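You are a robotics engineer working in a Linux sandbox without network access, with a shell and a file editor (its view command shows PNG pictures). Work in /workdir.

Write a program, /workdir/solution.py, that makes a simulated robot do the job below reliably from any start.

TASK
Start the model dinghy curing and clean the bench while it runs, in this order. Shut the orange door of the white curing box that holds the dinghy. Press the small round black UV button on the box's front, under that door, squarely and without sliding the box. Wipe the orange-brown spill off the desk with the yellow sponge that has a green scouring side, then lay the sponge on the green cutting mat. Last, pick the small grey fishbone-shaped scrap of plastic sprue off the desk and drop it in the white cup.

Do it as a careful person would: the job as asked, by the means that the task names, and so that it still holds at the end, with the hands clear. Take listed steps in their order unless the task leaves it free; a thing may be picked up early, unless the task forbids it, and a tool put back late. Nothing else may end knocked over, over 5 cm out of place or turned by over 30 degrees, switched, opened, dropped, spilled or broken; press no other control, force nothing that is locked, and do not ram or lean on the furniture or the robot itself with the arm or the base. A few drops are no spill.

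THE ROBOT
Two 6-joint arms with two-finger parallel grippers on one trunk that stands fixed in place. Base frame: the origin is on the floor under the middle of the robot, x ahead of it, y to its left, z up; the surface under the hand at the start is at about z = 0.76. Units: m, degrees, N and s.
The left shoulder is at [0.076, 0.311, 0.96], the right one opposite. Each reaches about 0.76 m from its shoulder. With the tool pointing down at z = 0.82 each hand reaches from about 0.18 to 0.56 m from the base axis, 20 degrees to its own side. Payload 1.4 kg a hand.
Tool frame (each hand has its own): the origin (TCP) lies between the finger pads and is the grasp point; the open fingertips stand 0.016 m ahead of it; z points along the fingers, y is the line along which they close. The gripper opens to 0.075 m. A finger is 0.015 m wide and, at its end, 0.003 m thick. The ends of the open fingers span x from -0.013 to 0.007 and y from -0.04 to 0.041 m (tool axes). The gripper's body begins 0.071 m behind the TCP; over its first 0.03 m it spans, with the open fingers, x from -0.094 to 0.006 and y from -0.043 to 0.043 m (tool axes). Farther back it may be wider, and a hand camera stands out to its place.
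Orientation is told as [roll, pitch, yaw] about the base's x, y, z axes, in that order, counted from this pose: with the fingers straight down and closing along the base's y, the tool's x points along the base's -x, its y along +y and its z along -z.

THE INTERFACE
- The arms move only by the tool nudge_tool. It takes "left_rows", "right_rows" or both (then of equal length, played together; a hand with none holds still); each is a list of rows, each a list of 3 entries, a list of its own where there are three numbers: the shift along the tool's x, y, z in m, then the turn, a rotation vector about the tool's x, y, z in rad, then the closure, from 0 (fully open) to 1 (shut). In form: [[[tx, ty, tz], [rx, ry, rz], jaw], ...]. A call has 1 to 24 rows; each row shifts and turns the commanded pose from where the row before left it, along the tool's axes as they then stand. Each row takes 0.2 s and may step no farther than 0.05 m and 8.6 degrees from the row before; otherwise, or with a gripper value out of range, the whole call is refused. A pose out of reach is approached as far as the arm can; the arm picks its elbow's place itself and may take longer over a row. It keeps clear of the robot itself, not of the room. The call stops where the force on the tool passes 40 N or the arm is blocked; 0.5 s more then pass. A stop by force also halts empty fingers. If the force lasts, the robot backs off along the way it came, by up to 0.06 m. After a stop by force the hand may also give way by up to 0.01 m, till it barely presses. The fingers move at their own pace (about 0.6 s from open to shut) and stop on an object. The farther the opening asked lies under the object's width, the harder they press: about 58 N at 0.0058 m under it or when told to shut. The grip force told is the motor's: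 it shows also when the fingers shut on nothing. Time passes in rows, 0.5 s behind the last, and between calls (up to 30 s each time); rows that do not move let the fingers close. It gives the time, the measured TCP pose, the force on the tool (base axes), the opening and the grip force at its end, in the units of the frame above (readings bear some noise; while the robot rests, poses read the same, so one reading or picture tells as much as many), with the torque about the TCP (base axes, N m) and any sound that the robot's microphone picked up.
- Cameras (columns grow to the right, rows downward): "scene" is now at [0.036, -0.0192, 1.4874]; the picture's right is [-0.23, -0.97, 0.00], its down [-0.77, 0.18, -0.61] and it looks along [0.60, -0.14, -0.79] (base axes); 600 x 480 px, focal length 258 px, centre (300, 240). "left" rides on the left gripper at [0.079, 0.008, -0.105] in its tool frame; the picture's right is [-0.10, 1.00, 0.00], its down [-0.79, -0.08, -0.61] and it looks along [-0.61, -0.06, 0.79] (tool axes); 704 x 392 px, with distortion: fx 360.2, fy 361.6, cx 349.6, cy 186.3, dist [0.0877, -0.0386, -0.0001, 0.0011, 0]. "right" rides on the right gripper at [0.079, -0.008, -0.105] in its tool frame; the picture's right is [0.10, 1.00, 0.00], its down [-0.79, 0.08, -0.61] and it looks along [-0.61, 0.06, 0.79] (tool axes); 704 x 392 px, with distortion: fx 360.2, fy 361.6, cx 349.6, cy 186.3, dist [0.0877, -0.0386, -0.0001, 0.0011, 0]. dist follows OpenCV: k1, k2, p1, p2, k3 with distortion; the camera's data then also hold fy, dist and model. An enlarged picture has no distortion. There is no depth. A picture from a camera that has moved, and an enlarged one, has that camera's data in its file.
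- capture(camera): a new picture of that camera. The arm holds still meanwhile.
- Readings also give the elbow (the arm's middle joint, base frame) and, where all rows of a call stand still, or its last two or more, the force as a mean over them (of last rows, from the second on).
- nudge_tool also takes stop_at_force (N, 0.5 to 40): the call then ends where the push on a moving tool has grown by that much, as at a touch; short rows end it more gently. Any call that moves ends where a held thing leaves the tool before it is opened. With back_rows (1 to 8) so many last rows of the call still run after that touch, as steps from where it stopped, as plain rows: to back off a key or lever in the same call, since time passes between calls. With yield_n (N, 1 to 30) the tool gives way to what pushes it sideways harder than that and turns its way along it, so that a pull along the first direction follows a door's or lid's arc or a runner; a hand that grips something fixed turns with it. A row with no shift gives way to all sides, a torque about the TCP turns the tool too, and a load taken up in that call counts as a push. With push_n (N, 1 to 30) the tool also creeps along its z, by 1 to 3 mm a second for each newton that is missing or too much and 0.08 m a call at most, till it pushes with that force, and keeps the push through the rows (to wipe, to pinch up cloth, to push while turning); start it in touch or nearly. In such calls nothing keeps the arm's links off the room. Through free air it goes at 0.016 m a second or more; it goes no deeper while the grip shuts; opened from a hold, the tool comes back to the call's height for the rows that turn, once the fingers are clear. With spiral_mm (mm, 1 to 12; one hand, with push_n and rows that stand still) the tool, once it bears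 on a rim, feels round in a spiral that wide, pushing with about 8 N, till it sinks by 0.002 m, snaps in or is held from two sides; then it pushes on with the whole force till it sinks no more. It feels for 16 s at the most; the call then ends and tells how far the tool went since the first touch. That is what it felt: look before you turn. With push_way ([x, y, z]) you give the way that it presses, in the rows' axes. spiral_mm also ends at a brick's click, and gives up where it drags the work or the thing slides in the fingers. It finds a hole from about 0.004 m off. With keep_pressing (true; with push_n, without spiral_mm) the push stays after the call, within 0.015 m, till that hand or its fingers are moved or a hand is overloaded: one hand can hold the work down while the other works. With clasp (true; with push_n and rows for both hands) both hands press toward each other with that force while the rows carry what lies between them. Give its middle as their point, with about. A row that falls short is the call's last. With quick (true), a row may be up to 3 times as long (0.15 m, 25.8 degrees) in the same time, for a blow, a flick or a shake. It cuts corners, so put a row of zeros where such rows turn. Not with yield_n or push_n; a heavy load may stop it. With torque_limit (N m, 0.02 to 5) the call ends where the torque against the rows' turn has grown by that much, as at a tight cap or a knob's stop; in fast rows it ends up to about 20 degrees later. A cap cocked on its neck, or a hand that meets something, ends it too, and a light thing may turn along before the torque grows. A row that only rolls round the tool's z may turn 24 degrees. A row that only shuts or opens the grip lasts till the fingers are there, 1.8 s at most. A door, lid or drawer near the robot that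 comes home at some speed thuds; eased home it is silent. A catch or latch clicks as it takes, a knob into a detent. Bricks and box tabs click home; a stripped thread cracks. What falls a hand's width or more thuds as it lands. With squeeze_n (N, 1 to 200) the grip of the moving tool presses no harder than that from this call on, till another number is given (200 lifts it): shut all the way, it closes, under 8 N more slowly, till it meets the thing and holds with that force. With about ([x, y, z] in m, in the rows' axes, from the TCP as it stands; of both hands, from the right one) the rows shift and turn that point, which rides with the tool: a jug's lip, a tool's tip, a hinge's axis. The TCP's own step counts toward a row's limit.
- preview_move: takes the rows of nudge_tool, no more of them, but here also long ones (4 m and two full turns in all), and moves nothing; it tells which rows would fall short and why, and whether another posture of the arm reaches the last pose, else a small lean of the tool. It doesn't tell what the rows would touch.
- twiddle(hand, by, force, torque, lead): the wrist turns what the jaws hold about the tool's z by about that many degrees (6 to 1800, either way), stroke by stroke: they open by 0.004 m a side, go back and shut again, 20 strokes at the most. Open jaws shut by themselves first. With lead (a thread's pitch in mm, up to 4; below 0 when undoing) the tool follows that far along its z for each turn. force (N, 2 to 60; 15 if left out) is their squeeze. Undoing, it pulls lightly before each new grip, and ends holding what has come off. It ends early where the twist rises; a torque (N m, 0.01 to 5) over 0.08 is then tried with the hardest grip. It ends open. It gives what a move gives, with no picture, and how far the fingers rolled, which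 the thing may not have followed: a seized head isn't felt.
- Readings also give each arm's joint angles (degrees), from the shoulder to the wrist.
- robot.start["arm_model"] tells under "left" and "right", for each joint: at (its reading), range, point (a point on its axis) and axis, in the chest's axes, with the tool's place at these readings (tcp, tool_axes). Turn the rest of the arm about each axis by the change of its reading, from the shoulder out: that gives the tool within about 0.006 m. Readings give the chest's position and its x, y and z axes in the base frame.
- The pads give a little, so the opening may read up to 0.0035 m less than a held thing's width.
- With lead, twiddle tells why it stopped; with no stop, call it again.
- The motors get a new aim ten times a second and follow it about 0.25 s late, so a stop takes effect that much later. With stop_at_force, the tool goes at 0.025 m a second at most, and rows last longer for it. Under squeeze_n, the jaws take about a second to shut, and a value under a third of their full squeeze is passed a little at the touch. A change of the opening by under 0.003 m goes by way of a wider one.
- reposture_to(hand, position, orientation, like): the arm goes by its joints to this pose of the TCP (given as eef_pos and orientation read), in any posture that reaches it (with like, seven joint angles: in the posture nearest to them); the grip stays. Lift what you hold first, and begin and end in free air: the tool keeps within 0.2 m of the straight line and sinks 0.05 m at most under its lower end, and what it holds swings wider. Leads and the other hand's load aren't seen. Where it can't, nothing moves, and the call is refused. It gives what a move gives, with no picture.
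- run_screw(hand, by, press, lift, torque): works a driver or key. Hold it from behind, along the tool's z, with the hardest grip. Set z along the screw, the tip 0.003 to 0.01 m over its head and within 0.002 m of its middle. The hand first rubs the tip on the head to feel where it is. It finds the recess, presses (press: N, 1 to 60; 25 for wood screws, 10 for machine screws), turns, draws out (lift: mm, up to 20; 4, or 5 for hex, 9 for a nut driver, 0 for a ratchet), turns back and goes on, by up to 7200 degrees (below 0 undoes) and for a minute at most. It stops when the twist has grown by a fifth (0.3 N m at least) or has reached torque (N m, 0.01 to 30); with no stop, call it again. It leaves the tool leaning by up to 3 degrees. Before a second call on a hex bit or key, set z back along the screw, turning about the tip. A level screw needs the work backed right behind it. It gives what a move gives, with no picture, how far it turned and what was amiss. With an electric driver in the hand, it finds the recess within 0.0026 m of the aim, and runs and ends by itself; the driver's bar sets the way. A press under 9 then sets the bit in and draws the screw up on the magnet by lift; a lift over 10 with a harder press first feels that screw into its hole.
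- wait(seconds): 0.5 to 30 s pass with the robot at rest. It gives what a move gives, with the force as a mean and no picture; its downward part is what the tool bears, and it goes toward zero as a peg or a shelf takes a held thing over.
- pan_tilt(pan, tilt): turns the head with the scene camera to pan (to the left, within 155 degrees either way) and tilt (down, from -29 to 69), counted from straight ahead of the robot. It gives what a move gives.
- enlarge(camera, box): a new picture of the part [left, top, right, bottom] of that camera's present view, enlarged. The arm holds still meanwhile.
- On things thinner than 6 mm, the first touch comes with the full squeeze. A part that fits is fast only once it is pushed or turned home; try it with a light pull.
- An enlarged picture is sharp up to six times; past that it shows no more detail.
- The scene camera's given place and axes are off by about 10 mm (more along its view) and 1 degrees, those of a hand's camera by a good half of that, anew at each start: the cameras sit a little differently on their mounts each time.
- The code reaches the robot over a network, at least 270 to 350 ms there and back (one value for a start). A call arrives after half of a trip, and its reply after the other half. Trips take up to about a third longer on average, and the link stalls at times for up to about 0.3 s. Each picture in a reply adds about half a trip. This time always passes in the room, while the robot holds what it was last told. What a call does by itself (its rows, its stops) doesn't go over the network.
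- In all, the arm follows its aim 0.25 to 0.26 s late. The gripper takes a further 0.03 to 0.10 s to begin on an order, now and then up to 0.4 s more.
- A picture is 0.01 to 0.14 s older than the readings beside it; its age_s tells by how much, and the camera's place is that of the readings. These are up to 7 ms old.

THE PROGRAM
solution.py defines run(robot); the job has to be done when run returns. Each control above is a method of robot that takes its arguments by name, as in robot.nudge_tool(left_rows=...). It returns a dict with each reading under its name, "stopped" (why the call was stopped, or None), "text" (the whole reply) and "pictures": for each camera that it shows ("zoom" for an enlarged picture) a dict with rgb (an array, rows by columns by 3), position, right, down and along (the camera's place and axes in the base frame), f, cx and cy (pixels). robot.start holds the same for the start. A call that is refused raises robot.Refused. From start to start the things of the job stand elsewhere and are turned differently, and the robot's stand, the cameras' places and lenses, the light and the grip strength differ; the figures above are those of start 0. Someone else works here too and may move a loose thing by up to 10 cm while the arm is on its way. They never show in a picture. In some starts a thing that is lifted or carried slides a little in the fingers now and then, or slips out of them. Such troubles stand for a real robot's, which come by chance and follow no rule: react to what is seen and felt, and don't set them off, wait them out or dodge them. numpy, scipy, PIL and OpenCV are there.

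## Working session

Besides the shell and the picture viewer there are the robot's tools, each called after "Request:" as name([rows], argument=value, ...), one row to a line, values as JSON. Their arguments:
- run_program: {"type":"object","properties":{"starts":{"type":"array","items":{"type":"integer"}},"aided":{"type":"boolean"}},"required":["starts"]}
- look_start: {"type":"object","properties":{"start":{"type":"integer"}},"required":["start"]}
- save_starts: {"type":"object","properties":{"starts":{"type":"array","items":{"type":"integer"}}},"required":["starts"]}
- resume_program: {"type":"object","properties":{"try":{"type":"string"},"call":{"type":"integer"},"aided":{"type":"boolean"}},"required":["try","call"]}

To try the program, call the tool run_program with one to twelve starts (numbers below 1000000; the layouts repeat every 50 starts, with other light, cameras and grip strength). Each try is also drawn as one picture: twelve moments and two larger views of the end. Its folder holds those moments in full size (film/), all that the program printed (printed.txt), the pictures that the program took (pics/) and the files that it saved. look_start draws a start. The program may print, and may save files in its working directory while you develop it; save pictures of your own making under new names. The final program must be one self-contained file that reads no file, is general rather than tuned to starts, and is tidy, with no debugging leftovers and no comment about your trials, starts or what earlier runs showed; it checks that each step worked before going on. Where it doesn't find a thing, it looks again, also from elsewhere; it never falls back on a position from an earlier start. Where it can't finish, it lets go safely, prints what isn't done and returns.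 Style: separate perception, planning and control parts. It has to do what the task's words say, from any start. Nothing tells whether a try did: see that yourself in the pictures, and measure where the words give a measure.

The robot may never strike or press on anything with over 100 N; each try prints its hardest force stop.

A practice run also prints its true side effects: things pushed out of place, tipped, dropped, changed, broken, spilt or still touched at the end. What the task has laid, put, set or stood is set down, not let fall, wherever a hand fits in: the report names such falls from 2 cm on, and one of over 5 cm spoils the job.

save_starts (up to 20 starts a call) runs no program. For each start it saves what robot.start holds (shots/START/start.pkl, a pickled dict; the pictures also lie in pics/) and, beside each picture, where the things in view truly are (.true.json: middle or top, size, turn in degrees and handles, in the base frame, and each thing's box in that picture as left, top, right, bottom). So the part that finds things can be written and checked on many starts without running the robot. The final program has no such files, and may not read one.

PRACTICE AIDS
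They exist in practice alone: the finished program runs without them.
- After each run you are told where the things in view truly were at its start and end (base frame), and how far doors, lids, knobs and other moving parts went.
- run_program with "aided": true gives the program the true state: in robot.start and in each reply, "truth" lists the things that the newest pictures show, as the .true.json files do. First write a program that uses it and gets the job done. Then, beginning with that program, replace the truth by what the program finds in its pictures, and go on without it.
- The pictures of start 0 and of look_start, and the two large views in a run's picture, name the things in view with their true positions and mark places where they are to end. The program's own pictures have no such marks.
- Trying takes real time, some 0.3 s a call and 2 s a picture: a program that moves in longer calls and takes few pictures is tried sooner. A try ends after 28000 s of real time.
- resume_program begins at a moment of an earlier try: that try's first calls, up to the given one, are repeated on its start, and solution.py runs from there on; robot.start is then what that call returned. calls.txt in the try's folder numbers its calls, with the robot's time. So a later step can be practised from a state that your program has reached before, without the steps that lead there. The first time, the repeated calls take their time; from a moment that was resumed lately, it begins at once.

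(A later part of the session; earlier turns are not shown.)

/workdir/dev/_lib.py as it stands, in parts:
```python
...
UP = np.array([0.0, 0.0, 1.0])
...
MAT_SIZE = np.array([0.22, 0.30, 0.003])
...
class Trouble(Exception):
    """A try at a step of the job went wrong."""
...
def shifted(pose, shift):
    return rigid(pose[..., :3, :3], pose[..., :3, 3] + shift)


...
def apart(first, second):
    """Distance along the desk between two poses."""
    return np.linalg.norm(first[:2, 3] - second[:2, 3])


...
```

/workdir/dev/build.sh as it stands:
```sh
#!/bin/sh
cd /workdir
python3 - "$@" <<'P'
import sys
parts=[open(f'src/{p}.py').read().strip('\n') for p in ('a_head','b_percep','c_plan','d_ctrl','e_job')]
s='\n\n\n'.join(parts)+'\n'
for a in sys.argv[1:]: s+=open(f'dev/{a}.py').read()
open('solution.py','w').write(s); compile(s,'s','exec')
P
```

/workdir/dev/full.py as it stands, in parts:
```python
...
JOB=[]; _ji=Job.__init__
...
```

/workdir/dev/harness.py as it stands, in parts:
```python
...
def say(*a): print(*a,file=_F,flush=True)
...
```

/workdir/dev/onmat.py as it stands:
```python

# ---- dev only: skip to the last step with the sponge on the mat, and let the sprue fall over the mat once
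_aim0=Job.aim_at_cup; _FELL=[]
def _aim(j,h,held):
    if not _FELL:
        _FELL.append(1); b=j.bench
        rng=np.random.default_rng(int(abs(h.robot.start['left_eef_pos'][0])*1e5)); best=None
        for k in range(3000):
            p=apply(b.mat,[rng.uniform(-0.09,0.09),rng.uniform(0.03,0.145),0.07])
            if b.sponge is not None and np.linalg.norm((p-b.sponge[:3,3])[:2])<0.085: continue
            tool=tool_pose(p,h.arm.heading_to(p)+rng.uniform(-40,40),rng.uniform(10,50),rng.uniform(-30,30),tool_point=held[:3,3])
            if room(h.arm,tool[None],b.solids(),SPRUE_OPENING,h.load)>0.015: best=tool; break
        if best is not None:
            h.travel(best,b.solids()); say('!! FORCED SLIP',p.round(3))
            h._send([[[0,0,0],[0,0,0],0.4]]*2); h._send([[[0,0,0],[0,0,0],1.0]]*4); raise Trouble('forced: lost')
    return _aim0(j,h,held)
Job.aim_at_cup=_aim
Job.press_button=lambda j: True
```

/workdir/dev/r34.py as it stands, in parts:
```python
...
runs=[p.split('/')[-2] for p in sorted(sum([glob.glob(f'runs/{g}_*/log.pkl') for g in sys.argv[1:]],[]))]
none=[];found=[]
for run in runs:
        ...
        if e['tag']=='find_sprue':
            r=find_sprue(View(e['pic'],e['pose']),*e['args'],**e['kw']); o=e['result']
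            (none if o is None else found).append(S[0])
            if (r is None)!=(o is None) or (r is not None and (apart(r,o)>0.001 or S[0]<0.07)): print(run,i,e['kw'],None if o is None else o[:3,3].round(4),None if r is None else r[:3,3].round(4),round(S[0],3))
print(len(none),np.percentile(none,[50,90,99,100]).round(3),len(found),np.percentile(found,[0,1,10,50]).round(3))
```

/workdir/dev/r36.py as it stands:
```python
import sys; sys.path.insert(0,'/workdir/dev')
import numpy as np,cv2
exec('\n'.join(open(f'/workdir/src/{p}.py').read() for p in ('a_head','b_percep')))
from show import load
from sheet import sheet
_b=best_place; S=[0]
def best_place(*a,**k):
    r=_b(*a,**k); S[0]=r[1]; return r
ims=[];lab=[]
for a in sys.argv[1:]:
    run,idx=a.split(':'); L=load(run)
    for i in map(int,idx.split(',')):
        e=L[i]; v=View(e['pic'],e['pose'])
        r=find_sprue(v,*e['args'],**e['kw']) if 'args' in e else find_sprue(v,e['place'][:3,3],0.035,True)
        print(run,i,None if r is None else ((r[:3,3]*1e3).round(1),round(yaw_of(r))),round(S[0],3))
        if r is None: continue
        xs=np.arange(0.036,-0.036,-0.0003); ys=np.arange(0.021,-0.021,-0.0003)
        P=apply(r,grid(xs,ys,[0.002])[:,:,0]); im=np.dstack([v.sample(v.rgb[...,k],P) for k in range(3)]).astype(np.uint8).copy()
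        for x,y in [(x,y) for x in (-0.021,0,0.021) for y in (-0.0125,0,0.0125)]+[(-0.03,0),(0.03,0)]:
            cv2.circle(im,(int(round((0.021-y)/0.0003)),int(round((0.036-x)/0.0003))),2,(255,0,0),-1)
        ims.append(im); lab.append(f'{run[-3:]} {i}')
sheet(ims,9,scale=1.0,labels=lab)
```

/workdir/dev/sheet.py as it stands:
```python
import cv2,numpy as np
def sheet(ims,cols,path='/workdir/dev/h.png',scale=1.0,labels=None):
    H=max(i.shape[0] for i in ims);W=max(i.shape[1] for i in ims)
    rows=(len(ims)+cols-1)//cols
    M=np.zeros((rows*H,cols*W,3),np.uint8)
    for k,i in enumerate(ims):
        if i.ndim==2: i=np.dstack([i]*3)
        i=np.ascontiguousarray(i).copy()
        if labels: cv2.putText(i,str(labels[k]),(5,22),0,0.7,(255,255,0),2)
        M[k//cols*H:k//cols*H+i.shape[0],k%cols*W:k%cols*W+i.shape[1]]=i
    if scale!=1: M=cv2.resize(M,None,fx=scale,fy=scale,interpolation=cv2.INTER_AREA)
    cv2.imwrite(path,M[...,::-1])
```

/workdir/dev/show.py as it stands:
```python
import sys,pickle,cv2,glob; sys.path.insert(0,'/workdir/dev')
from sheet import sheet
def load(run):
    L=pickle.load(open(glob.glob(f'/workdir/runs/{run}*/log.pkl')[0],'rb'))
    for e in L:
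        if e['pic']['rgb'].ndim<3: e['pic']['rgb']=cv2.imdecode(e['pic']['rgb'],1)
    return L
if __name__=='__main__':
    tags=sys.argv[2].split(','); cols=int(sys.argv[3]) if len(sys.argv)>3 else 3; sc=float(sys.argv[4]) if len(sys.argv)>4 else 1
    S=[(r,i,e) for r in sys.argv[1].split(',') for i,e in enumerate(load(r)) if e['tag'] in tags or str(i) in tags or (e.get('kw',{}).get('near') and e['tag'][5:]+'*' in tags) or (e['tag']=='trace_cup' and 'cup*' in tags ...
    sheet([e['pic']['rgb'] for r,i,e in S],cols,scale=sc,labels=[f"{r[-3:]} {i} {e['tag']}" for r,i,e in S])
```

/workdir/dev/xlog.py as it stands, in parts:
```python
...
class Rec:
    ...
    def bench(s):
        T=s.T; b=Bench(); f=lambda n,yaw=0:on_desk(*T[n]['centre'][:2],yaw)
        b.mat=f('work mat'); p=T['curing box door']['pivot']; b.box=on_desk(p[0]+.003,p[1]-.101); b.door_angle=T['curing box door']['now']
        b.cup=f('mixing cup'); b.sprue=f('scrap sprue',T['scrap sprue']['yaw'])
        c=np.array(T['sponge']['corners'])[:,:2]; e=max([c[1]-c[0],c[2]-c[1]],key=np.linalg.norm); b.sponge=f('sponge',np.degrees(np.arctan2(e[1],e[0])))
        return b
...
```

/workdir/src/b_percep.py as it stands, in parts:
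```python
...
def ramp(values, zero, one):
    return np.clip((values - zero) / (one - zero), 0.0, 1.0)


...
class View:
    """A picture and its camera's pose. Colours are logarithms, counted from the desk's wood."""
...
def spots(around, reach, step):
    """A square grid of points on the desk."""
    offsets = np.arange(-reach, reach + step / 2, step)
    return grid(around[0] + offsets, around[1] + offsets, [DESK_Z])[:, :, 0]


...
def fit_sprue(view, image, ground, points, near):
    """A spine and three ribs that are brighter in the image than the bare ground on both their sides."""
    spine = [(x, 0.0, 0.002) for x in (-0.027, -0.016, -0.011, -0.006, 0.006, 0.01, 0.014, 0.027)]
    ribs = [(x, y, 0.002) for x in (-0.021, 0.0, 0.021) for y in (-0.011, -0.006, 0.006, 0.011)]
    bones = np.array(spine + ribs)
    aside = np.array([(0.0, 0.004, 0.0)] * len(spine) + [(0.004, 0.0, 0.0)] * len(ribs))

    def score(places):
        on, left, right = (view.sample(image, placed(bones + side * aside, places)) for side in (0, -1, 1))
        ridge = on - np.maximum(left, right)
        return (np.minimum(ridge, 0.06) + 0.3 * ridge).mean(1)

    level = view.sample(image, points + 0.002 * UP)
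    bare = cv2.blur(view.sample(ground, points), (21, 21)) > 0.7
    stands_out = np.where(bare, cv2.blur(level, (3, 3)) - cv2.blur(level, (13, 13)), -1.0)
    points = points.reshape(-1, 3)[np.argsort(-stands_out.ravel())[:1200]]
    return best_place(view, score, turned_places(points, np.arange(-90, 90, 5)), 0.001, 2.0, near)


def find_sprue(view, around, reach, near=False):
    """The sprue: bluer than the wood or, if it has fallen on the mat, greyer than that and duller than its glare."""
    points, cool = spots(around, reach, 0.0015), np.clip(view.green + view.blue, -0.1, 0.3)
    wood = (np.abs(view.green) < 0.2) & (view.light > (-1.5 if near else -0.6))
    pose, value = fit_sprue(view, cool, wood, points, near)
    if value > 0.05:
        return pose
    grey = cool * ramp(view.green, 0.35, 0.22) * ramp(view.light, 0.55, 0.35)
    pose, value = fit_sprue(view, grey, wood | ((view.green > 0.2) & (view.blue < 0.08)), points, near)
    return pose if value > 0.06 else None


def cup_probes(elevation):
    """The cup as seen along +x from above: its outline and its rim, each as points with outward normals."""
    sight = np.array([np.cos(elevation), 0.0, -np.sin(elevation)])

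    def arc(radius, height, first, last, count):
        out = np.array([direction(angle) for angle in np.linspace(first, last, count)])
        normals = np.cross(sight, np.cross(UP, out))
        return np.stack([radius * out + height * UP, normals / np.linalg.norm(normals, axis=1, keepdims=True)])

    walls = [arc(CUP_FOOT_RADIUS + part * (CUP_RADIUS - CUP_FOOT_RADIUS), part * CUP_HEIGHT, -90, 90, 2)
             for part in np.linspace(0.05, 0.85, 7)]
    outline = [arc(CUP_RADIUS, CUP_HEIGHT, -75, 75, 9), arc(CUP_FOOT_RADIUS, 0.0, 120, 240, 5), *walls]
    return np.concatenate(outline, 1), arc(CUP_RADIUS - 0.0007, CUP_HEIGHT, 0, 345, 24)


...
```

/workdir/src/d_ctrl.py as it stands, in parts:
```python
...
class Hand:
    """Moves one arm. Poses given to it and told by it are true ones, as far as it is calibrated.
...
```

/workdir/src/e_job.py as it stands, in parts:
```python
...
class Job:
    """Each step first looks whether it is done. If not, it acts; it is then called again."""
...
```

View /workdir/dev/h.png

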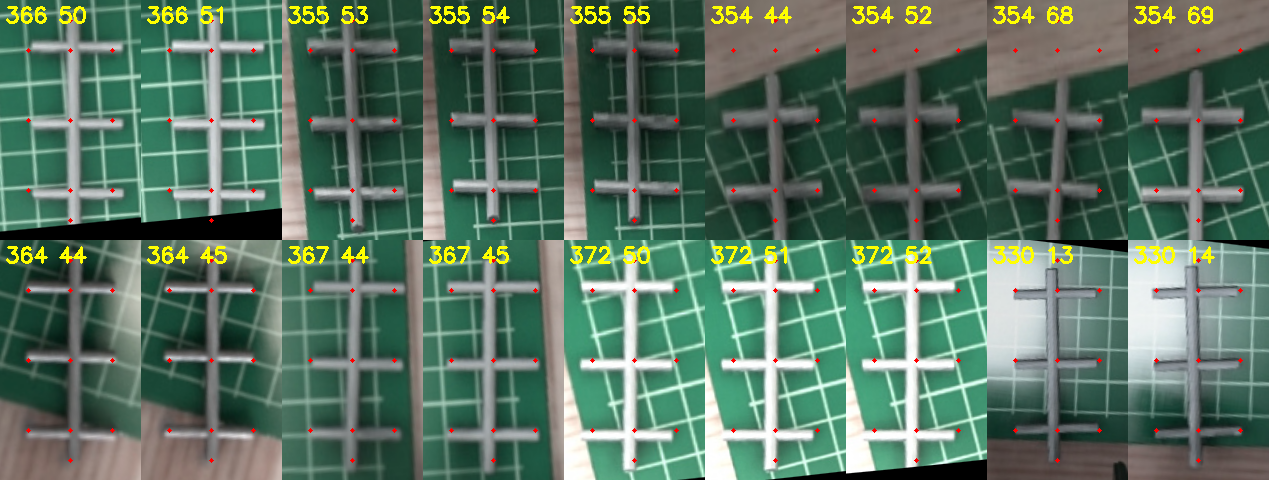

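```bash
cd /workdir && python3 - <<'P'
def rep(s,a,b):
    assert s.count(a)==1,a
    return s.replace(a,b)
s=open('src/b_percep.py').read()
s=rep(s,'''    pose, value = fit_sprue(view, grey,''','''    grey = cv2.GaussianBlur(grey, (0, 0), 2.5 if near else 0.5)
    pose, value = fit_sprue(view, grey,''')
s=rep(s,'''np.arange(-90, 90, 5)), 0.001, 2.0, near)''','''np.arange(-90, 90, 5)), 0.001, 2.0, near, rivals=3)''')
open('src/b_percep.py','w').write(s)
P
export OMP_NUM_THREADS=1 OPENBLAS_NUM_THREADS=1; python3 dev/r36.py $(cat dev/matset.txt)
```

```text
045_start366 50 (array([ 456.9, -175.7,  765.1]), -2) 0.104
045_start366 51 (array([ 458.7, -175.7,  762.6]), -2) 0.111
045_start355 53 (array([526.5, -41.3, 766. ]), -2) 0.098
045_start355 54 (array([527.4, -42.8, 764.9]), -2) 0.106
045_start355 55 (array([527.4, -42.7, 765.6]), -2) 0.102
045_start354 44 (array([ 558.1, -160.5,  765. ]), -20) 0.065
045_start354 52 (array([ 527.4, -149.8,  773.6]), -20) 0.096
045_start354 68 (array([ 527.5, -150.7,  773.5]), -20) 0.096
045_start354 69 (array([ 556.1, -162.6,  767.4]), -20) 0.08
045_start364 44 (array([ 507.8, -113.4,  771.6]), -75) 0.094
045_start364 45 (array([ 508.5, -110.8,  772.4]), -75) 0.098
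045_start367 44 (array([ 479. , -118.1,  766.6]), 86) 0.105
045_start367 45 (array([ 479. , -119.4,  767.1]), 86) 0.112
045_start372 50 (array([ 410.9, -104.4,  770.4]), -15) 0.086
045_start372 51 (array([ 412.3, -106.5,  769.4]), -14) 0.083
045_start372 52 (array([ 411.9, -106.3,  770.9]), -14) 0.084
044_start330 13 (array([ 322.7, -136.2,  772. ]), -1) 0.072
044_start330 14 None 0.057
```

View /workdir/dev/h.png

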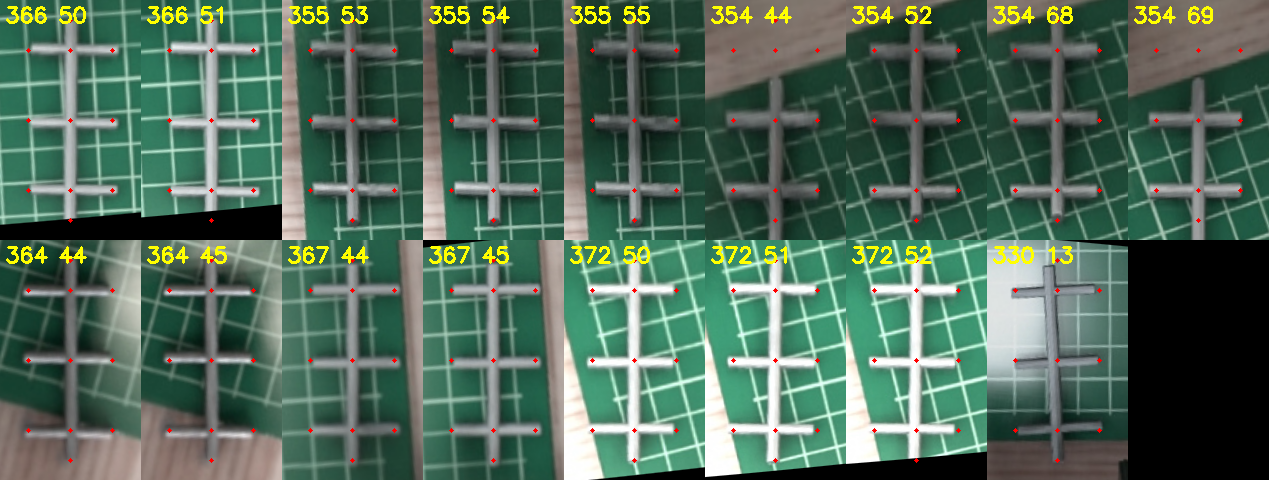

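```bash
cd /workdir && python3 - <<'P'
def rep(s,a,b):
    assert s.count(a)==1,a
    return s.replace(a,b)
s=open('src/b_percep.py').read()
s=rep(s,'''    pose, value = fit_sprue(view, grey, wood | ((view.green > 0.2) & (view.blue < 0.08)), points, near)
''','''    mat = (view.green > 0.2) & (view.blue < 0.08)
    pose, value = fit_sprue(view, grey, wood | mat, points + MAT_SIZE[2] * UP, near)
''')
s=rep(s,'rivals=3)','rivals=4)')
open('src/b_percep.py','w').write(s)
s=open('dev/r34.py').read()
s=s.replace("none=[];found=[]","none=[];found=[];W=[]\n_f=fit_sprue; V=[]\ndef fit_sprue(*a):\n    r=_f(*a); V.append(r[1]); return r").replace("r=find_sprue(View(e['pic'],e['pose']),*e['args']","V.clear(); r=find_sprue(View(e['pic'],e['pose']),*e['args']").replace("(none if o is None else found).append(S[0])","(none if o is None else found).append(S[0]); o is None and W.append(V[0])").replace("apart(r,o)>0.001","apart(r,o)>0.002")+"print('wood stage, absent',np.percentile(W,[50,90,99,100]).round(3))\n"
open('dev/r34.py','w').write(s)
P
export OMP_NUM_THREADS=1 OPENBLAS_NUM_THREADS=1; python3 dev/r36.py $(cat dev/matset.txt); time python3 dev/r34.py 036 037 038 042 043
```

```text
045_start366 50 (array([ 457. , -175.7,  764.9]), -2) 0.104
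045_start366 51 (array([ 458.6, -175.6,  762.9]), -3) 0.111
045_start355 53 (array([526.5, -41.2, 766.1]), -2) 0.098
045_start355 54 (array([527.6, -42.7, 764.8]), -2) 0.106
045_start355 55 (array([526.7, -42.7, 766.1]), -2) 0.102
045_start354 44 (array([ 527.5, -150.3,  773.9]), -20) 0.096
045_start354 52 (array([ 527.1, -149.6,  773.8]), -20) 0.096
045_start354 68 (array([ 526.4, -150.4,  774.4]), -20) 0.096
045_start354 69 (array([ 556.6, -162.7,  766.8]), -20) 0.08
045_start364 44 (array([ 507.9, -113.4,  771.5]), -75) 0.094
045_start364 45 (array([ 508.5, -110.7,  772. ]), -75) 0.098
045_start367 44 (array([ 479.1, -118.1,  766.6]), 86) 0.105
045_start367 45 (array([ 479.1, -119.5,  766.7]), 86) 0.112
045_start372 50 (array([ 410.8, -104.4,  770.5]), -15) 0.086
045_start372 51 (array([ 412. , -106.4,  770.1]), -14) 0.083
045_start372 52 (array([ 411.9, -106.2,  770.8]), -14) 0.084
044_start330 13 (array([ 322.5, -136.2,  771.6]), -1) 0.072
044_start330 14 None 0.057
near (array([ 0.3225, -0.1362,  0.7716]), -1) 0.072 [ 0.3204 -0.1334  0.763 ]
near None 0.057 [ 0.3204 -0.1334  0.763 ]
head (array([ 0.316 , -0.1355,  0.763 ]), 1) 0.119 [ 0.3204 -0.1334  0.763 ]
head (array([ 0.316 , -0.1359,  0.763 ]), 2) 0.123 [ 0.3204 -0.1334  0.763 ]
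head None 0.024 [ 0.3204 -0.1334  0.763 ]
mat (array([ 0.3158, -0.1355,  0.763 ]), 1) 0.121 [ 0.3204 -0.1334  0.763 ]
036_start230 41 {'near': True} [0.3944 0.2065 0.7605] [0.3964 0.2083 0.754 ] 0.095
043_start313 59 {'near': True} [0.4906 0.309  0.7574] [0.4919 0.3112 0.7515] 0.097
043_start320 60 {} [0.3349 0.3186 0.76  ] [0.3349 0.3186 0.76  ] 0.051
210 [0.035 0.039 0.041 0.044] 568 [0.051 0.077 0.081 0.096]
wood stage, absent [0.028 0.036 0.042 0.045]
real	3m26.148s
user	3m18.461s
sys	0m8.595s
```

```bash
cd /workdir && cat > dev/r37.py <<'P'
import sys,glob,re; sys.path.insert(0,'/workdir/dev')
import numpy as np,cv2
exec('\n'.join(open(f'/workdir/src/{p}.py').read() for p in ('a_head','b_percep')))
from show import load
runs=[p.split('/')[-2] for p in sorted(sum([glob.glob(f'runs/{g}_*/log.pkl') for g in ('038','042','043')],[]))]
SIG=(0,1.5,2.0,2.5,3.0)
def fitit(e,sig):
    v=View(e['pic'],e['pose']); around,reach=e['args']
    cool=np.clip(v.green+v.blue,-0.1,0.3); wood=(np.abs(v.green)<0.2)&(v.light>-1.5)
    if sig: cool=cv2.GaussianBlur(cool,(0,0),sig)
    return fit_sprue(v,cool,wood,spots(around,reach,0.0015),True)
R=[]
for run in runs:
    L=load(run); T=open(f'runs/{run}/log.txt').read().split('\n'); idx=[]
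    for l in T:
        m=re.match(r' #(\d+) t\d+ sprue\* \[',l)
        if m: idx.append(int(m.group(1)))
        if l.startswith('== '): idx=[]
        m=re.search(r' shu . .*pos \[\s*([-\d.]+)\s+([-\d.]+)\s+([-\d.]+)',l)
        if m and len(idx)>=2:
            z=float(m.group(3)); row=[]
            for sig in SIG:
                (a,va),(b,vb)=fitit(L[idx[-2]],sig),fitit(L[idx[-1]],sig)
                row.append([z-b[2,3]*1e3,(b-a)[2,3]*1e3,apart(a,b)*1e3,va,vb])
            R.append(row); idx=[]
R=np.array(R); np.set_printoptions(precision=3,suppress=True); print(len(R))
for k,s in enumerate(SIG):
    r=R[:,k]; print('sigma',s,'contact-seen z mean %.1f sd %.2f range %.1f..%.1f'%(r[:,0].mean(),r[:,0].std(),r[:,0].min(),r[:,0].max()),'| look1-2 dz sd %.2f'%r[:,1].std(),'dxy mean %.2f max %.2f'%(r[:,2].mean(),r[:,2].max()),'| score min',r[:,3:].min(0),'med',np.median(r[:,3:],0))
P
export OMP_NUM_THREADS=1 OPENBLAS_NUM_THREADS=1; time python3 dev/r37.py; python3 dev/show.py 043_start320 60 1 1.0
```

```text
38
sigma 0 contact-seen z mean 16.4 sd 2.35 range 11.2..21.3 | look1-2 dz sd 2.51 dxy mean 1.57 max 3.92 | score min [0.08  0.086] med [0.104 0.105]
sigma 1.5 contact-seen z mean 16.1 sd 1.95 range 12.9..21.2 | look1-2 dz sd 2.15 dxy mean 1.52 max 4.42 | score min [0.075 0.083] med [0.097 0.1  ]
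sigma 2.0 contact-seen z mean 15.6 sd 1.69 range 12.6..21.1 | look1-2 dz sd 1.64 dxy mean 1.38 max 3.03 | score min [0.071 0.08 ] med [0.092 0.097]
sigma 2.5 contact-seen z mean 15.6 sd 1.84 range 12.3..21.8 | look1-2 dz sd 1.93 dxy mean 1.49 max 3.31 | score min [0.067 0.076] med [0.087 0.092]
sigma 3.0 contact-seen z mean 15.6 sd 1.97 range 12.6..20.4 | look1-2 dz sd 1.62 dxy mean 1.47 max 3.10 | score min [0.063 0.072] med [0.081 0.087]
real	0m59.218s
user	0m58.763s
sys	0m0.258s
```

View /workdir/dev/h.png

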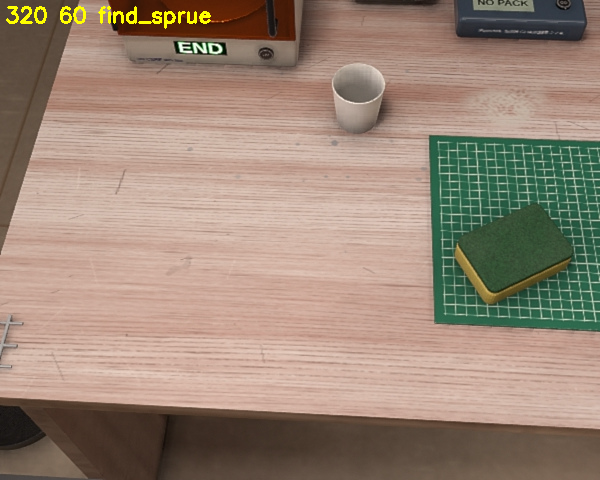

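```bash
cd /workdir && python3 - <<'P'
s=open('src/b_percep.py').read()
old=s[s.index('def find_sprue('):s.index('def cup_probes')]
new='''def find_sprue(view, around, reach, near=False):
    """The sprue: bluer than the wood or, if it has fallen on the mat, greyer than that and duller than its glare."""
    cool = np.clip(view.green + view.blue, -0.1, 0.3)
    grey = cool * ramp(view.green, 0.35, 0.22) * ramp(view.light, 0.55, 0.35)
    wood = (np.abs(view.green) < 0.2) & (view.light > (-1.5 if near else -0.6))
    mat = (view.green > 0.2) & (view.blue < 0.08)
    for image, ground, height in ((cool, wood, 0.0), (grey, wood | mat, MAT_SIZE[2])):
        if near:  # Wide bars are smoothed, so that their middles stand out.
            image = cv2.GaussianBlur(image, (0, 0), 2.0)
        pose, value = fit_sprue(view, image, ground, spots(around, reach, 0.0015) + height * UP, near)
        if value > 0.055:
            return pose
    return None


'''
open('src/b_percep.py','w').write(s.replace(old,new))
P
export OMP_NUM_THREADS=1 OPENBLAS_NUM_THREADS=1; python3 dev/r36.py $(cat dev/matset.txt) | cut -c1-80; sed -i 's/apart(r,o)>0.002/apart(r,o)>0.004/' dev/r34.py; time python3 dev/r34.py 036 037 038 042 043
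cat >> dev/onmat.py <<'P'
P
cat > dev/troubles.py <<'P'

# ---- dev only: provoke a grip on the sprue's spine, and a trouble with the sprue held over the cup
_TR=dict(spine=1,cup=1)
_td0=Hand.touch_desk
def _td(h,grasp):
    if _TR['spine']:
        _TR['spine']=0; say('!! FORCED SPINE')
        s=JOB[0].bench.sprue; way=(s[:3,3]-grasp[:3,3])@s[:3,0]
        grasp=shifted(grasp,np.sign(way)*0.0105*s[:3,0])
    _td0(h,grasp)
Hand.touch_desk=_td
_se0=Hand.settle
def _se(h,*a,**k):
    _se0(h,*a,**k)
    if _TR['cup'] and len(h.load)==3:
        _TR['cup']=0; raise Trouble('forced: over the cup')
Hand.settle=_se
Job.press_button=lambda j: True
P
dev/build.sh harness full onmat
```

```text
045_start366 50 (array([ 457. , -175.7,  764.9]), -2) 0.111
045_start366 51 (array([ 458.6, -175.6,  762.9]), -3) 0.116
045_start355 53 (array([526.9, -41.1, 765.4]), -2) 0.107
045_start355 54 (array([527.6, -42.9, 764.8]), -2) 0.113
045_start355 55 (array([527.5, -42.8, 765.4]), -2) 0.109
045_start354 44 (array([ 527.5, -150.2,  773.9]), -20) 0.104
045_start354 52 (array([ 526.5, -149.5,  774.3]), -20) 0.105
045_start354 68 (array([ 527. , -150.5,  773.9]), -20) 0.105
045_start354 69 (array([ 556.6, -162.7,  766.8]), -20) 0.086
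045_start364 44 (array([ 507.7, -113.3,  770.8]), -74) 0.101
045_start364 45 (array([ 508.6, -110.7,  772.4]), -75) 0.104
045_start367 44 (array([ 479.1, -118.3,  766.3]), 86) 0.113
045_start367 45 (array([ 479.1, -119.5,  766.7]), 86) 0.119
045_start372 50 (array([ 410.9, -104.4,  770.2]), -14) 0.089
045_start372 51 (array([ 411.5, -106.5,  770.7]), -14) 0.085
045_start372 52 (array([ 411.6, -106.4,  770.7]), -14) 0.087
044_start330 13 (array([ 322.4, -136.1,  771.6]), -1) 0.076
044_start330 14 (array([ 324.9, -134.6,  772.5]), 0) 0.06
near (array([ 0.3224, -0.1361,  0.7716]), -1) 0.076 [ 0.3204 -0.1334  0.763 ]
near (array([ 0.3249, -0.1346,  0.7725]), 0) 0.06 [ 0.3204 -0.1334  0.763 ]
head (array([ 0.316 , -0.1356,  0.763 ]), 1) 0.123 [ 0.3204 -0.1334  0.763 ]
head (array([ 0.3161, -0.1361,  0.763 ]), 3) 0.127 [ 0.3204 -0.1334  0.763 ]
head None 0.024 [ 0.3204 -0.1334  0.763 ]
mat (array([ 0.3154, -0.1355,  0.763 ]), 1) 0.122 [ 0.3204 -0.1334  0.763 ]
043_start320 60 {} [0.3349 0.3186 0.76  ] None 0.051
210 [0.037 0.042 0.044 0.045] 568 [0.051 0.076 0.081 0.09 ]
wood stage, absent [0.028 0.036 0.042 0.045]
real	3m11.304s
user	3m4.021s
sys	0m8.536s
```

Request:
run_program(starts=[354,366,355,364,380,374], aided=true)

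```text
start 354: the program ran to its end; ended at 248 s after 128 calls; force stops 0; side effects: none; picture: runs/046_start354/film.png
truly, at the start (base frame, m): curing box door middle [0.566, 0.204, 0.881], turned to 50.0 degrees (shut 0.0, open 110.0); sponge middle [0.288, -0.04, 0.776]; work mat top [0.45, -0.23, 0.763], turned -90.0 degrees; scrap sprue middle [0.504, 0.249, 0.762], turned -47.0 degrees; mixing cup middle [0.604, -0.121, 0.79], turned -142.0 degrees; work mat middle [0.45, -0.23, 0.761], turned -90.0 degrees
truly, at the end (base frame, m): curing box door middle [0.646, 0.166, 0.881], turned to 0.0 degrees (shut 0.0, open 110.0); sponge middle [0.413, -0.157, 0.779]; work mat top [0.45, -0.23, 0.763], turned -90.0 degrees; scrap sprue middle [0.603, -0.123, 0.788], turned -140.0 degrees; mixing cup middle [0.605, -0.121, 0.79], turned -142.0 degrees; spare rudder middle [0.4, -0.83, 0.762], turned -90.0 degrees
truly, parts that move: curing box door turns from 0 (shut) to 110 (open) degrees: 50 at the start, -0 to 50 on the way, 0 at the end; curing box start button slides from 0 (shut) to 2 (open) mm: -0 at the start, -0 to -0 on the way, -0 at the end; parts scale tare button slides from 0 (shut) to 2 (open) mm: -0 at the start, -0 to -0 on the way, -0 at the end; charger start button slides from 0 (shut) to 2 (open) mm: -0 at the start, -0 to -0 on the way, -0 at the end
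Trouble: forced: lost
All done.

start 366: the program ran to its end; ended at 241 s after 130 calls; force stops 0; side effects: none; picture: runs/046_start366/film.png
truly, at the start (base frame, m): curing box door middle [0.566, 0.154, 0.881], turned to 50.0 degrees (shut 0.0, open 110.0); sponge middle [0.429, -0.08, 0.776]; work mat top [0.45, -0.28, 0.763], turned -90.0 degrees; scrap sprue middle [0.451, 0.088, 0.762], turned 99.0 degrees; mixing cup middle [0.603, -0.09, 0.79], turned 7.0 degrees; work mat middle [0.45, -0.28, 0.761], turned -90.0 degrees
truly, at the end (base frame, m): curing box door middle [0.646, 0.116, 0.881], turned to 0.0 degrees (shut 0.0, open 110.0); curing box start button middle [0.648, 0.055, 0.787], slid to -0.0 (shut 0.0, open 0.002); sponge middle [0.451, -0.278, 0.779]; work mat top [0.45, -0.28, 0.763], turned -90.0 degrees; scrap sprue middle [0.592, -0.096, 0.794], turned 13.0 degrees; mixing cup middle [0.604, -0.09, 0.79], turned 6.0 degrees; work mat middle [0.45, -0.28, 0.761], turned -90.0 degrees
truly, parts that move: curing box door turns from 0 (shut) to 110 (open) degrees: 50 at the start, -0 to 50 on the way, 0 at the end; curing box start button slides from 0 (shut) to 2 (open) mm: -0 at the start, -0 to -0 on the way, -0 at the end; parts scale tare button slides from 0 (shut) to 2 (open) mm: -0 at the start, -0 to -0 on the way, -0 at the end; charger start button slides from 0 (shut) to 2 (open) mm: -0 at the start, -0 to -0 on the way, -0 at the end
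Trouble: forced: lost
All done.

start 355: the program ran to its end; ended at 424 s after 201 calls; force stops 0; side effects: none; picture: runs/046_start355/film.png
truly, at the start (base frame, m): curing box door middle [0.616, 0.254, 0.881], turned to 50.0 degrees (shut 0.0, open 110.0); sponge middle [0.482, 0.068, 0.776]; work mat top [0.5, -0.18, 0.763], turned -90.0 degrees; scrap sprue middle [0.435, 0.275, 0.762], turned -142.0 degrees; mixing cup middle [0.648, 0.001, 0.79], turned 165.0 degrees; work mat middle [0.5, -0.18, 0.761], turned -90.0 degrees
truly, at the end (base frame, m): curing box door middle [0.696, 0.216, 0.881], turned to 0.0 degrees (shut 0.0, open 110.0); curing box start button middle [0.698, 0.155, 0.787], slid to -0.0 (shut 0.0, open 0.002); sponge middle [0.468, -0.1, 0.779]; work mat top [0.499, -0.179, 0.763], turned -89.0 degrees; scrap sprue middle [0.662, 0.004, 0.794], turned 172.0 degrees; mixing cup middle [0.648, 0.001, 0.79], turned 165.0 degrees; spare rudder middle [0.45, -0.78, 0.762], turned -90.0 degrees
truly, parts that move: curing box door turns from 0 (shut) to 110 (open) degrees: 50 at the start, -0 to 50 on the way, 0 at the end; curing box start button slides from 0 (shut) to 2 (open) mm: -0 at the start, -0 to -0 on the way, -0 at the end; parts scale tare button slides from 0 (shut) to 2 (open) mm: -0 at the start, -0 to -0 on the way, -0 at the end; charger start button slides from 0 (shut) to 2 (open) mm: -0 at the start, -0 to -0 on the way, -0 at the end
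Trouble: forced: lost
Trouble: the sprue is not where it was
Trouble while letting go: a pose is out of reach
Trouble while letting go: a pose is out of reach
Trouble while letting go: a pose is out of reach
Trouble: the sprue is not where it was
Trouble while letting go: a pose is out of reach
Trouble while letting go: a pose is out of reach
Trouble while letting go: a pose is out of reach
Trouble: the sprue is not where it was
Trouble while letting go: a pose is out of reach
Trouble while letting go: a pose is out of reach
Trouble while letting go: a pose is out of reach
Trouble: the sprue is not where it was
Trouble while letting go: a pose is out of reach
Trouble while letting go: a pose is out of reach
Trouble while letting go: a pose is out of reach
Trouble: the sprue is not where it was
Trouble while letting go: a pose is out of reach
Trouble while letting go: a pose is out of reach
Trouble while letting go: a pose is out of reach
Not done: drop the sprue in the cup

start 364: the program ran to its end; ended at 258 s after 133 calls; force stops 0; side effects: none; picture: runs/046_start364/film.png
truly, at the start (base frame, m): curing box door middle [0.566, 0.204, 0.881], turned to 50.0 degrees (shut 0.0, open 110.0); curing box start button middle [0.648, 0.105, 0.787], slid to -0.0 (shut 0.0, open 0.002); sponge middle [0.482, 0.039, 0.776]; work mat top [0.45, -0.23, 0.763], turned -90.0 degrees; scrap sprue middle [0.418, 0.261, 0.762], turned -44.0 degrees; mixing cup middle [0.604, -0.101, 0.79], turned 108.0 degrees; work mat middle [0.45, -0.23, 0.761], turned -90.0 degrees
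truly, at the end (base frame, m): curing box door middle [0.646, 0.166, 0.881], turned to 0.0 degrees (shut 0.0, open 110.0); curing box start button middle [0.648, 0.105, 0.787], slid to -0.0 (shut 0.0, open 0.002); sponge middle [0.414, -0.154, 0.779]; work mat top [0.45, -0.23, 0.763], turned -90.0 degrees; scrap sprue middle [0.603, -0.101, 0.788], turned -178.0 degrees; mixing cup middle [0.605, -0.101, 0.79], turned 108.0 degrees; work mat middle [0.45, -0.23, 0.761], turned -90.0 degrees; spare rudder middle [0.4, -0.83, 0.762], turned -90.0 degrees
truly, parts that move: curing box door turns from 0 (shut) to 110 (open) degrees: 50 at the start, -0 to 50 on the way, 0 at the end; curing box start button slides from 0 (shut) to 2 (open) mm: -0 at the start, -0 to -0 on the way, -0 at the end; parts scale tare button slides from 0 (shut) to 2 (open) mm: -0 at the start, -0 to -0 on the way, -0 at the end; charger start button slides from 0 (shut) to 2 (open) mm: -0 at the start, -0 to -0 on the way, -0 at the end
Trouble: forced: lost
All done.

start 380: the program ran to its end; ended at 275 s after 144 calls; force stops 0; side effects: none; picture: runs/046_start380/film.png
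truly, at the start (base frame, m): curing box door middle [0.516, 0.204, 0.881], turned to 50.0 degrees (shut 0.0, open 110.0); sponge middle [0.369, -0.005, 0.776]; work mat top [0.4, -0.23, 0.763], turned -90.0 degrees; scrap sprue middle [0.401, 0.201, 0.762], turned -134.0 degrees; mixing cup middle [0.585, -0.098, 0.79], turned -65.0 degrees; work mat middle [0.4, -0.23, 0.761], turned -90.0 degrees
truly, at the end (base frame, m): curing box door middle [0.596, 0.166, 0.881], turned to 0.0 degrees (shut 0.0, open 110.0); sponge middle [0.36, -0.149, 0.779]; work mat top [0.4, -0.23, 0.763], turned -90.0 degrees; scrap sprue middle [0.588, -0.098, 0.788], turned -159.0 degrees; mixing cup middle [0.586, -0.098, 0.79], turned -64.0 degrees; spare rudder middle [0.35, -0.83, 0.762], turned -90.0 degrees; work mat middle [0.4, -0.23, 0.761], turned -90.0 degrees
truly, parts that move: curing box door turns from 0 (shut) to 110 (open) degrees: 50 at the start, -0 to 50 on the way, 0 at the end; curing box start button slides from 0 (shut) to 2 (open) mm: -0 at the start, -0 to -0 on the way, -0 at the end; parts scale tare button slides from 0 (shut) to 2 (open) mm: -0 at the start, -0 to -0 on the way, -0 at the end; charger start button slides from 0 (shut) to 2 (open) mm: -0 at the start, -0 to -0 on the way, -0 at the end
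Trouble: forced: lost
Trouble: the sprue was missed
All done.

start 374: the program ran to its end; ended at 247 s after 132 calls; force stops 0; side effects: none; picture: runs/046_start374/film.png
truly, at the start (base frame, m): curing box door middle [0.616, 0.254, 0.881], turned to 50.0 degrees (shut 0.0, open 110.0); sponge middle [0.384, 0.039, 0.776]; scrap sprue middle [0.441, 0.319, 0.762], turned -80.0 degrees; mixing cup middle [0.688, -0.016, 0.79], turned -61.0 degrees; work mat middle [0.5, -0.18, 0.761], turned -90.0 degrees
truly, at the end (base frame, m): curing box door middle [0.696, 0.216, 0.881], turned to 0.0 degrees (shut 0.0, open 110.0); sponge middle [0.465, -0.103, 0.779]; work mat top [0.5, -0.18, 0.763], turned -90.0 degrees; scrap sprue middle [0.687, -0.017, 0.788], turned -131.0 degrees; mixing cup middle [0.688, -0.016, 0.79], turned -61.0 degrees; spare rudder middle [0.45, -0.78, 0.762], turned -90.0 degrees
truly, parts that move: curing box door turns from 0 (shut) to 110 (open) degrees: 50 at the start, -0 to 50 on the way, 0 at the end; curing box start button slides from 0 (shut) to 2 (open) mm: -0 at the start, -0 to -0 on the way, -0 at the end; parts scale tare button slides from 0 (shut) to 2 (open) mm: -0 at the start, -0 to -0 on the way, -0 at the end; charger start button slides from 0 (shut) to 2 (open) mm: -0 at the start, -0 to -0 on the way, -0 at the end
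Trouble: forced: lost
All done.
```

```bash
cd /workdir && awk '/FORCED SLIP/{c++} c>=1' runs/046_start355/log.txt | grep -vE "_tr |sponge \[" | cut -c1-150 | head -90
```

```text
!! FORCED SLIP [ 0.534 -0.042  0.83 ]
!! Trouble drop_sprue forced: lost
== let_go t179 call 88
   92 ope l t183.7 pos [536.4 -49.8 860.8] err [ 0.4 -1.2  5.4] lat 0.2 F [-1.7, 1.8, 0.6] gap 0.0 45.7
   93 fol l t186.2 pos [493.9 -50.8 914.3] err [ 1.6 -0.1 -7.2] lat -1.5 F [2.2, -2.3, -1.5] gap 0.0 45.8
   95 fol l t193.1 pos [ 211.4  533.  1013.7] err [2.8 1.  0.1] lat -1.7 F [3.9, 5.1, 3.8] gap 0.0 46.4
== drop_sprue t193 call 95
 #37 t193 cup [643.6   2.9 760. ] 0 0.84
 #39 t193 sprue [555.5 -55.4 763. ] -36 0.11
 #40 t193 cup [643.6   2.7 760. ] 0 0.84
 #42 t193 sprue [555.5 -55.2 763. ] -35 0.11
   98 ope r t197.2 pos [ 211.8 -529.  1013.5] err [0.3 0.9 0.3] lat 0.7 F [-0.5, -0.1, -0.3] gap 0.0444 0.1
   100 fol r t206.6 pos [529.6 -37.5 853.3] err [-1.   0.4  3.5] lat 0.2 F [-8.9, -8.7, -0.3] gap 0.0444 0.1
 #43 t207 cup None 0.30
 #44 t207 sprue* None 0.04
!! Trouble drop_sprue the sprue is not where it was
== let_go t207 call 102
   103 ope r t209.3 pos [529.6 -37.3 853.4] err [-1.   0.6  3.6] lat 0.1 F [-4.4, -4.9, -0.5] gap 0.0444 0.0
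!! Trouble let_go a pose is out of reach
== let_go t209 call 103
   104 ope r t210.5 pos [529.6 -37.2 853.3] err [-1.   0.7  3.5] lat -0.0 F [-4.6, -5.2, -0.8] gap 0.0444 0.1
!! Trouble let_go a pose is out of reach
== let_go t210 call 104
   105 ope r t211.8 pos [529.6 -37.2 853.3] err [-1.   0.7  3.5] lat -0.0 F [-4.6, -3.8, 0.0] gap 0.0444 0.0
!! Trouble let_go a pose is out of reach
== drop_sprue t212 call 105
   107 fol r t221.2 pos [ 212.2 -530.4 1012.5] err [ 0.7 -0.5 -0.7] lat 0.3 F [2.9, -3.3, 3.2] gap 0.0444 0.0
 #45 t221 cup [643.6   2.7 760. ] 0 0.85
 #47 t221 sprue [555.7 -55.3 763. ] -35 0.11
 #48 t221 cup [643.6   2.7 760. ] 0 0.85
 #50 t221 sprue [555.5 -55.2 763. ] -35 0.11
   110 ope r t225.1 pos [ 212.1 -530.4 1012.4] err [ 0.6 -0.5 -0.8] lat 0.2 F [2.5, -1.8, 1.6] gap 0.0444 0.0
   112 fol r t234.4 pos [529.5 -39.2 853.6] err [-1.2 -1.3  3.8] lat 1.7 F [-6.9, -5.7, 0.6] gap 0.0444 0.1
 #51 t234 cup None 0.32
 #52 t234 sprue* None 0.04
!! Trouble drop_sprue the sprue is not where it was
== let_go t234 call 114
   115 ope r t237.1 pos [529.1 -38.4 853.5] err [-1.5 -0.5  3.6] lat 1.3 F [-5.2, -4.1, -1.0] gap 0.0444 0.0
!! Trouble let_go a pose is out of reach
== let_go t237 call 115
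   116 ope r t238.4 pos [529.1 -38.4 853.5] err [-1.5 -0.5  3.6] lat 1.3 F [-5.7, -5.0, 0.0] gap 0.0444 0.0
!! Trouble let_go a pose is out of reach
== let_go t238 call 116
   117 ope r t239.7 pos [529.1 -38.3 853.5] err [-1.5 -0.4  3.6] lat 1.2 F [-4.7, -4.7, -0.6] gap 0.0444 0.1
!! Trouble let_go a pose is out of reach
== drop_sprue t240 call 117
   119 fol r t249.1 pos [ 213.4 -532.1 1012.7] err [ 1.9 -2.2 -0.5] lat 0.4 F [3.1, -4.4, 3.0] gap 0.0444 0.1
 #53 t249 cup [643.5   2.7 760. ] 0 0.85
 #55 t249 sprue [555.5 -55.6 763. ] -36 0.11
 #56 t249 cup [643.5   2.7 760. ] 0 0.84
 #58 t249 sprue [555.9 -55.3 763. ] -34 0.11
   122 ope r t253.0 pos [ 213.2 -532.1 1012.6] err [ 1.7 -2.2 -0.6] lat 0.3 F [2.1, -3.0, 1.2] gap 0.0444 0.0
   124 fol r t262.4 pos [529.7 -37.4 853.1] err [-1.3  0.8  3.3] lat 0.1 F [-11.1, -9.6, -0.6] gap 0.0444 0.1
 #59 t262 cup None 0.30
 #60 t262 sprue* None 0.04
!! Trouble drop_sprue the sprue is not where it was
== let_go t262 call 126
   127 ope r t265.1 pos [529.7 -37.3 853.3] err [-1.2  0.9  3.5] lat -0.0 F [-5.1, -4.3, -0.3] gap 0.0444 0.0
!! Trouble let_go a pose is out of reach
== let_go t265 call 127
   128 ope r t266.3 pos [529.9 -37.3 853.3] err [-1.1  0.9  3.5] lat -0.1 F [-5.5, -5.1, -0.7] gap 0.0444 0.0
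!! Trouble let_go a pose is out of reach
== let_go t266 call 128
   129 ope r t267.6 pos [529.7 -37.2 853.3] err [-1.3  1.   3.5] lat -0.1 F [-3.5, -2.4, -0.3] gap 0.0444 0.1
!! Trouble let_go a pose is out of reach
== drop_sprue t268 call 129
   131 fol r t276.9 pos [ 211.9 -530.9 1011.9] err [ 0.4 -1.  -1.3] lat -0.2 F [1.8, -1.2, 0.6] gap 0.0444 0.2
 #61 t277 cup [643.6   2.7 760. ] 0 0.85
 #63 t277 sprue [555.6 -55.3 763. ] -35 0.11
 #64 t277 cup [643.6   2.9 760. ] 0 0.84
 #66 t277 sprue [555.5 -55.2 763. ] -35 0.11
   134 ope r t280.9 pos [ 211.7 -530.9 1011.9] err [ 0.2 -1.  -1.3] lat -0.4 F [2.2, -1.3, 2.1] gap 0.0444 0.1
   136 fol r t290.3 pos [529.6 -37.1 851.4] err [-1.   0.8  1.6] lat -0.1 F [-11.4, -9.6, -1.3] gap 0.0444 0.1
 #67 t290 cup None 0.32
 #68 t290 sprue* None 0.04
!! Trouble drop_sprue the sprue is not where it was
== let_go t290 call 138
   139 ope r t293.2 pos [529.8 -36.8 851.8] err [-0.8  1.1  2. ] lat -0.5 F [-5.2, -5.5, -0.2] gap 0.0444 0.1
!! Trouble let_go a pose is out of reach
== let_go t293 call 139
   140 ope r t294.5 pos [529.8 -36.8 851.8] err [-0.8  1.1  2. ] lat -0.5 F [-5.6, -3.9, 0.2] gap 0.0444 0.0
!! Trouble let_go a pose is out of reach
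== let_go t294 call 140
   141 ope r t295.8 pos [529.8 -36.8 851.8] err [-0.8  1.1  2. ] lat -0.5 F [-5.1, -4.6, 0.3] gap 0.0444 0.0
!! Trouble let_go a pose is out of reach
== drop_sprue t296 call 141
   143 fol r t305.4 pos [ 212.8 -531.5 1011.7] err [ 1.3 -1.6 -1.5] lat 0.2 F [1.5, -1.7, 0.1] gap 0.0444 0.0
 #69 t305 cup [643.5   2.7 760. ] 0 0.85
 #71 t305 sprue [555.9 -55.3 763. ] -34 0.11
 #72 t305 cup [643.5   2.7 760. ] 0 0.85
```

```bash
cd /workdir && tail -42 runs/046_start355/log.txt | grep -vE "_tr |sponge \[" | cut -c1-140; python3 dev/show.py 046_start355 44,52 2 0.9
```

```text
   164 ope l t351.8 pos [531.3  -9.7 811.5] err [-0.6  2.   3. ] lat 0.5 F [-2.6, 2.3, 0.4] gap 0.0002 17.1
   165 fol l t353.6 pos [546.1 -35.1 794.3] err [1.4 1.  5.3] lat 1.7 F [-7.5, 4.7, 0.7] gap 0.0002 16.8
   167 fol l t360.3 pos [487.1   3.7 775. ] err [ 7.  -7.6  1. ] lat 2.0 F [5.3, -3.6, -1.1] gap 0.0002 17.1
   168 ope l t361.6 pos [487.    3.7 774.8] err [ 6.9 -7.5  0.8] lat 1.9 F [4.1, -3.4, 0.0] gap 0.0002 16.4
   169 fol l t364.1 pos [467.9  33.9 838. ] err [ 1.6 -1.7 -3.2] lat 0.4 F [4.1, -3.9, -1.6] gap 0.0002 16.3
== drop_sprue t364 call 169
   170 fol l t369.3 pos [ 212.3  533.1 1012.7] err [ 3.6  1.1 -0.9] lat -2.4 F [1.3, 0.0, -1.4] gap 0.0002 16.8
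 #86 t369 cup [643.5   2.7 760. ] 0 0.84
 #88 t369 sprue [519.8 -29.9 763. ] 8 0.10
 #89 t369 cup [643.5   2.7 760. ] 0 0.84
 #91 t369 sprue [519.8 -29.9 763. ] 8 0.10
   173 ope r t373.7 pos [ 210.7 -530.4 1010.9] err [-0.8 -0.6 -2.3] lat -1.1 F [2.0, -1.7, 0.8] gap 0.0444 0.1
   174 fol r t378.8 pos [490.9 -36.3 836.7] err [-1.5 -2.4  1.2] lat -2.1 F [0.1, 0.5, -0.2] gap 0.0444 0.0
 #92 t379 cup None 0.45
 #93 t379 sprue* [515.3 -29.9 765.7] 8 0.10
   177 fol r t381.7 pos [507.6 -28.4 817.9] err [-2.4  2.2  2.7] lat 2.5 F [-9.3, -5.8, 0.3] gap 0.0444 0.1
 #94 t382 sprue* [516.3 -30.1 766.5] 8 0.10
   179 fol r t384.3 pos [529.3 -25.5 792.2] err [-1.3  2.6  3.2] lat 2.8 F [-10.8, -6.2, 0.2] gap 0.0444 0.1
   181 fol r t387.1 pos [533.3 -25.9 780.8] err [2.6 2.2 5.7] lat 1.8 F [-0.4, 1.2, 2.1] gap 0.0444 0.0
   182 fol r t388.1 pos [533.4 -25.9 781. ] err [2.7 2.2 2.2] lat 1.8 F [-3.0, -1.5, 1.7] gap 0.0444 0.1
   183 shu r t391.0 pos [534.7 -27.7 780.8] err [4.  0.3 2. ] lat -0.2 F [-1.3, -1.1, 0.4] gap 0.025 16.8
   184 fol r t393.4 pos [530.1 -30.1 821.1] err [-0.6 -2.1 -9.9] lat -2.0 F [14.6, 8.4, -0.7] gap 0.025 17.0
== aim_at_cup t393 call 184
   185 fol r t395.6 pos [580.4 -72.4 839.9] err [-1.7  2.2 -9.5] lat 2.6 F [7.7, 4.5, -1.8] gap 0.025 16.0
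 #95 t396 _cup* [643.6   5.1 764.3] 0 0.57
   187 fol r t400.1 pos [656.1   8.6 900.1] err [-1.7 -1.   2.2] lat -0.4 F [-10.9, -5.8, 1.3] gap 0.025 16.0
   188 fol r t401.7 pos [658.8  10.7 877.9] err [1.  1.1 8.1] lat 0.7 F [-0.5, 0.3, 3.0] gap 0.025 15.7
   190 fol r t404.8 pos [646.4   6.6 847.7] err [0.6 0.7 2.8] lat 0.5 F [1.6, 1.2, 1.3] gap 0.025 16.1
   193 ope r t407.2 pos [646.4   6.5 847.2] err [0.5 0.6 2.3] lat 0.5 F [0.2, -0.1, 2.5] gap 0.0438 0.0
   194 fol r t409.1 pos [643.6   4.9 863. ] err [ -2.2  -0.9 -17. ] lat -0.2 F [-1.0, -1.4, -3.1] gap 0.0438 0.0
   195 ope r t410.3 pos [643.6   4.9 863.2] err [ -2.2  -0.9 -16.8] lat -0.2 F [0.4, -0.7, -2.4] gap 0.0438 0.2
   196 fol r t412.5 pos [642.1   4.  897.4] err [ -1.5  -0.8 -15.8] lat -0.2 F [-0.5, -0.6, -2.7] gap 0.0438 0.1
== put_cup_back t412 call 196
== let_go t412 call 196
   197 ope r t413.7 pos [642.1   4.1 897.5] err [ -1.6  -0.8 -15.7] lat -0.1 F [-0.3, -0.2, -1.6] gap 0.0438 0.1
   198 fol r t416.2 pos [589.6 -11.6 930.5] err [ 0.4  1.1 -9.8] lat 1.0 F [7.0, 3.5, -1.0] gap 0.0438 0.1
   200 fol r t422.9 pos [ 214.1 -532.6 1012.5] err [ 2.6 -2.7 -0.7] lat 0.7 F [3.3, -1.2, 0.3] gap 0.0438 0.1
```

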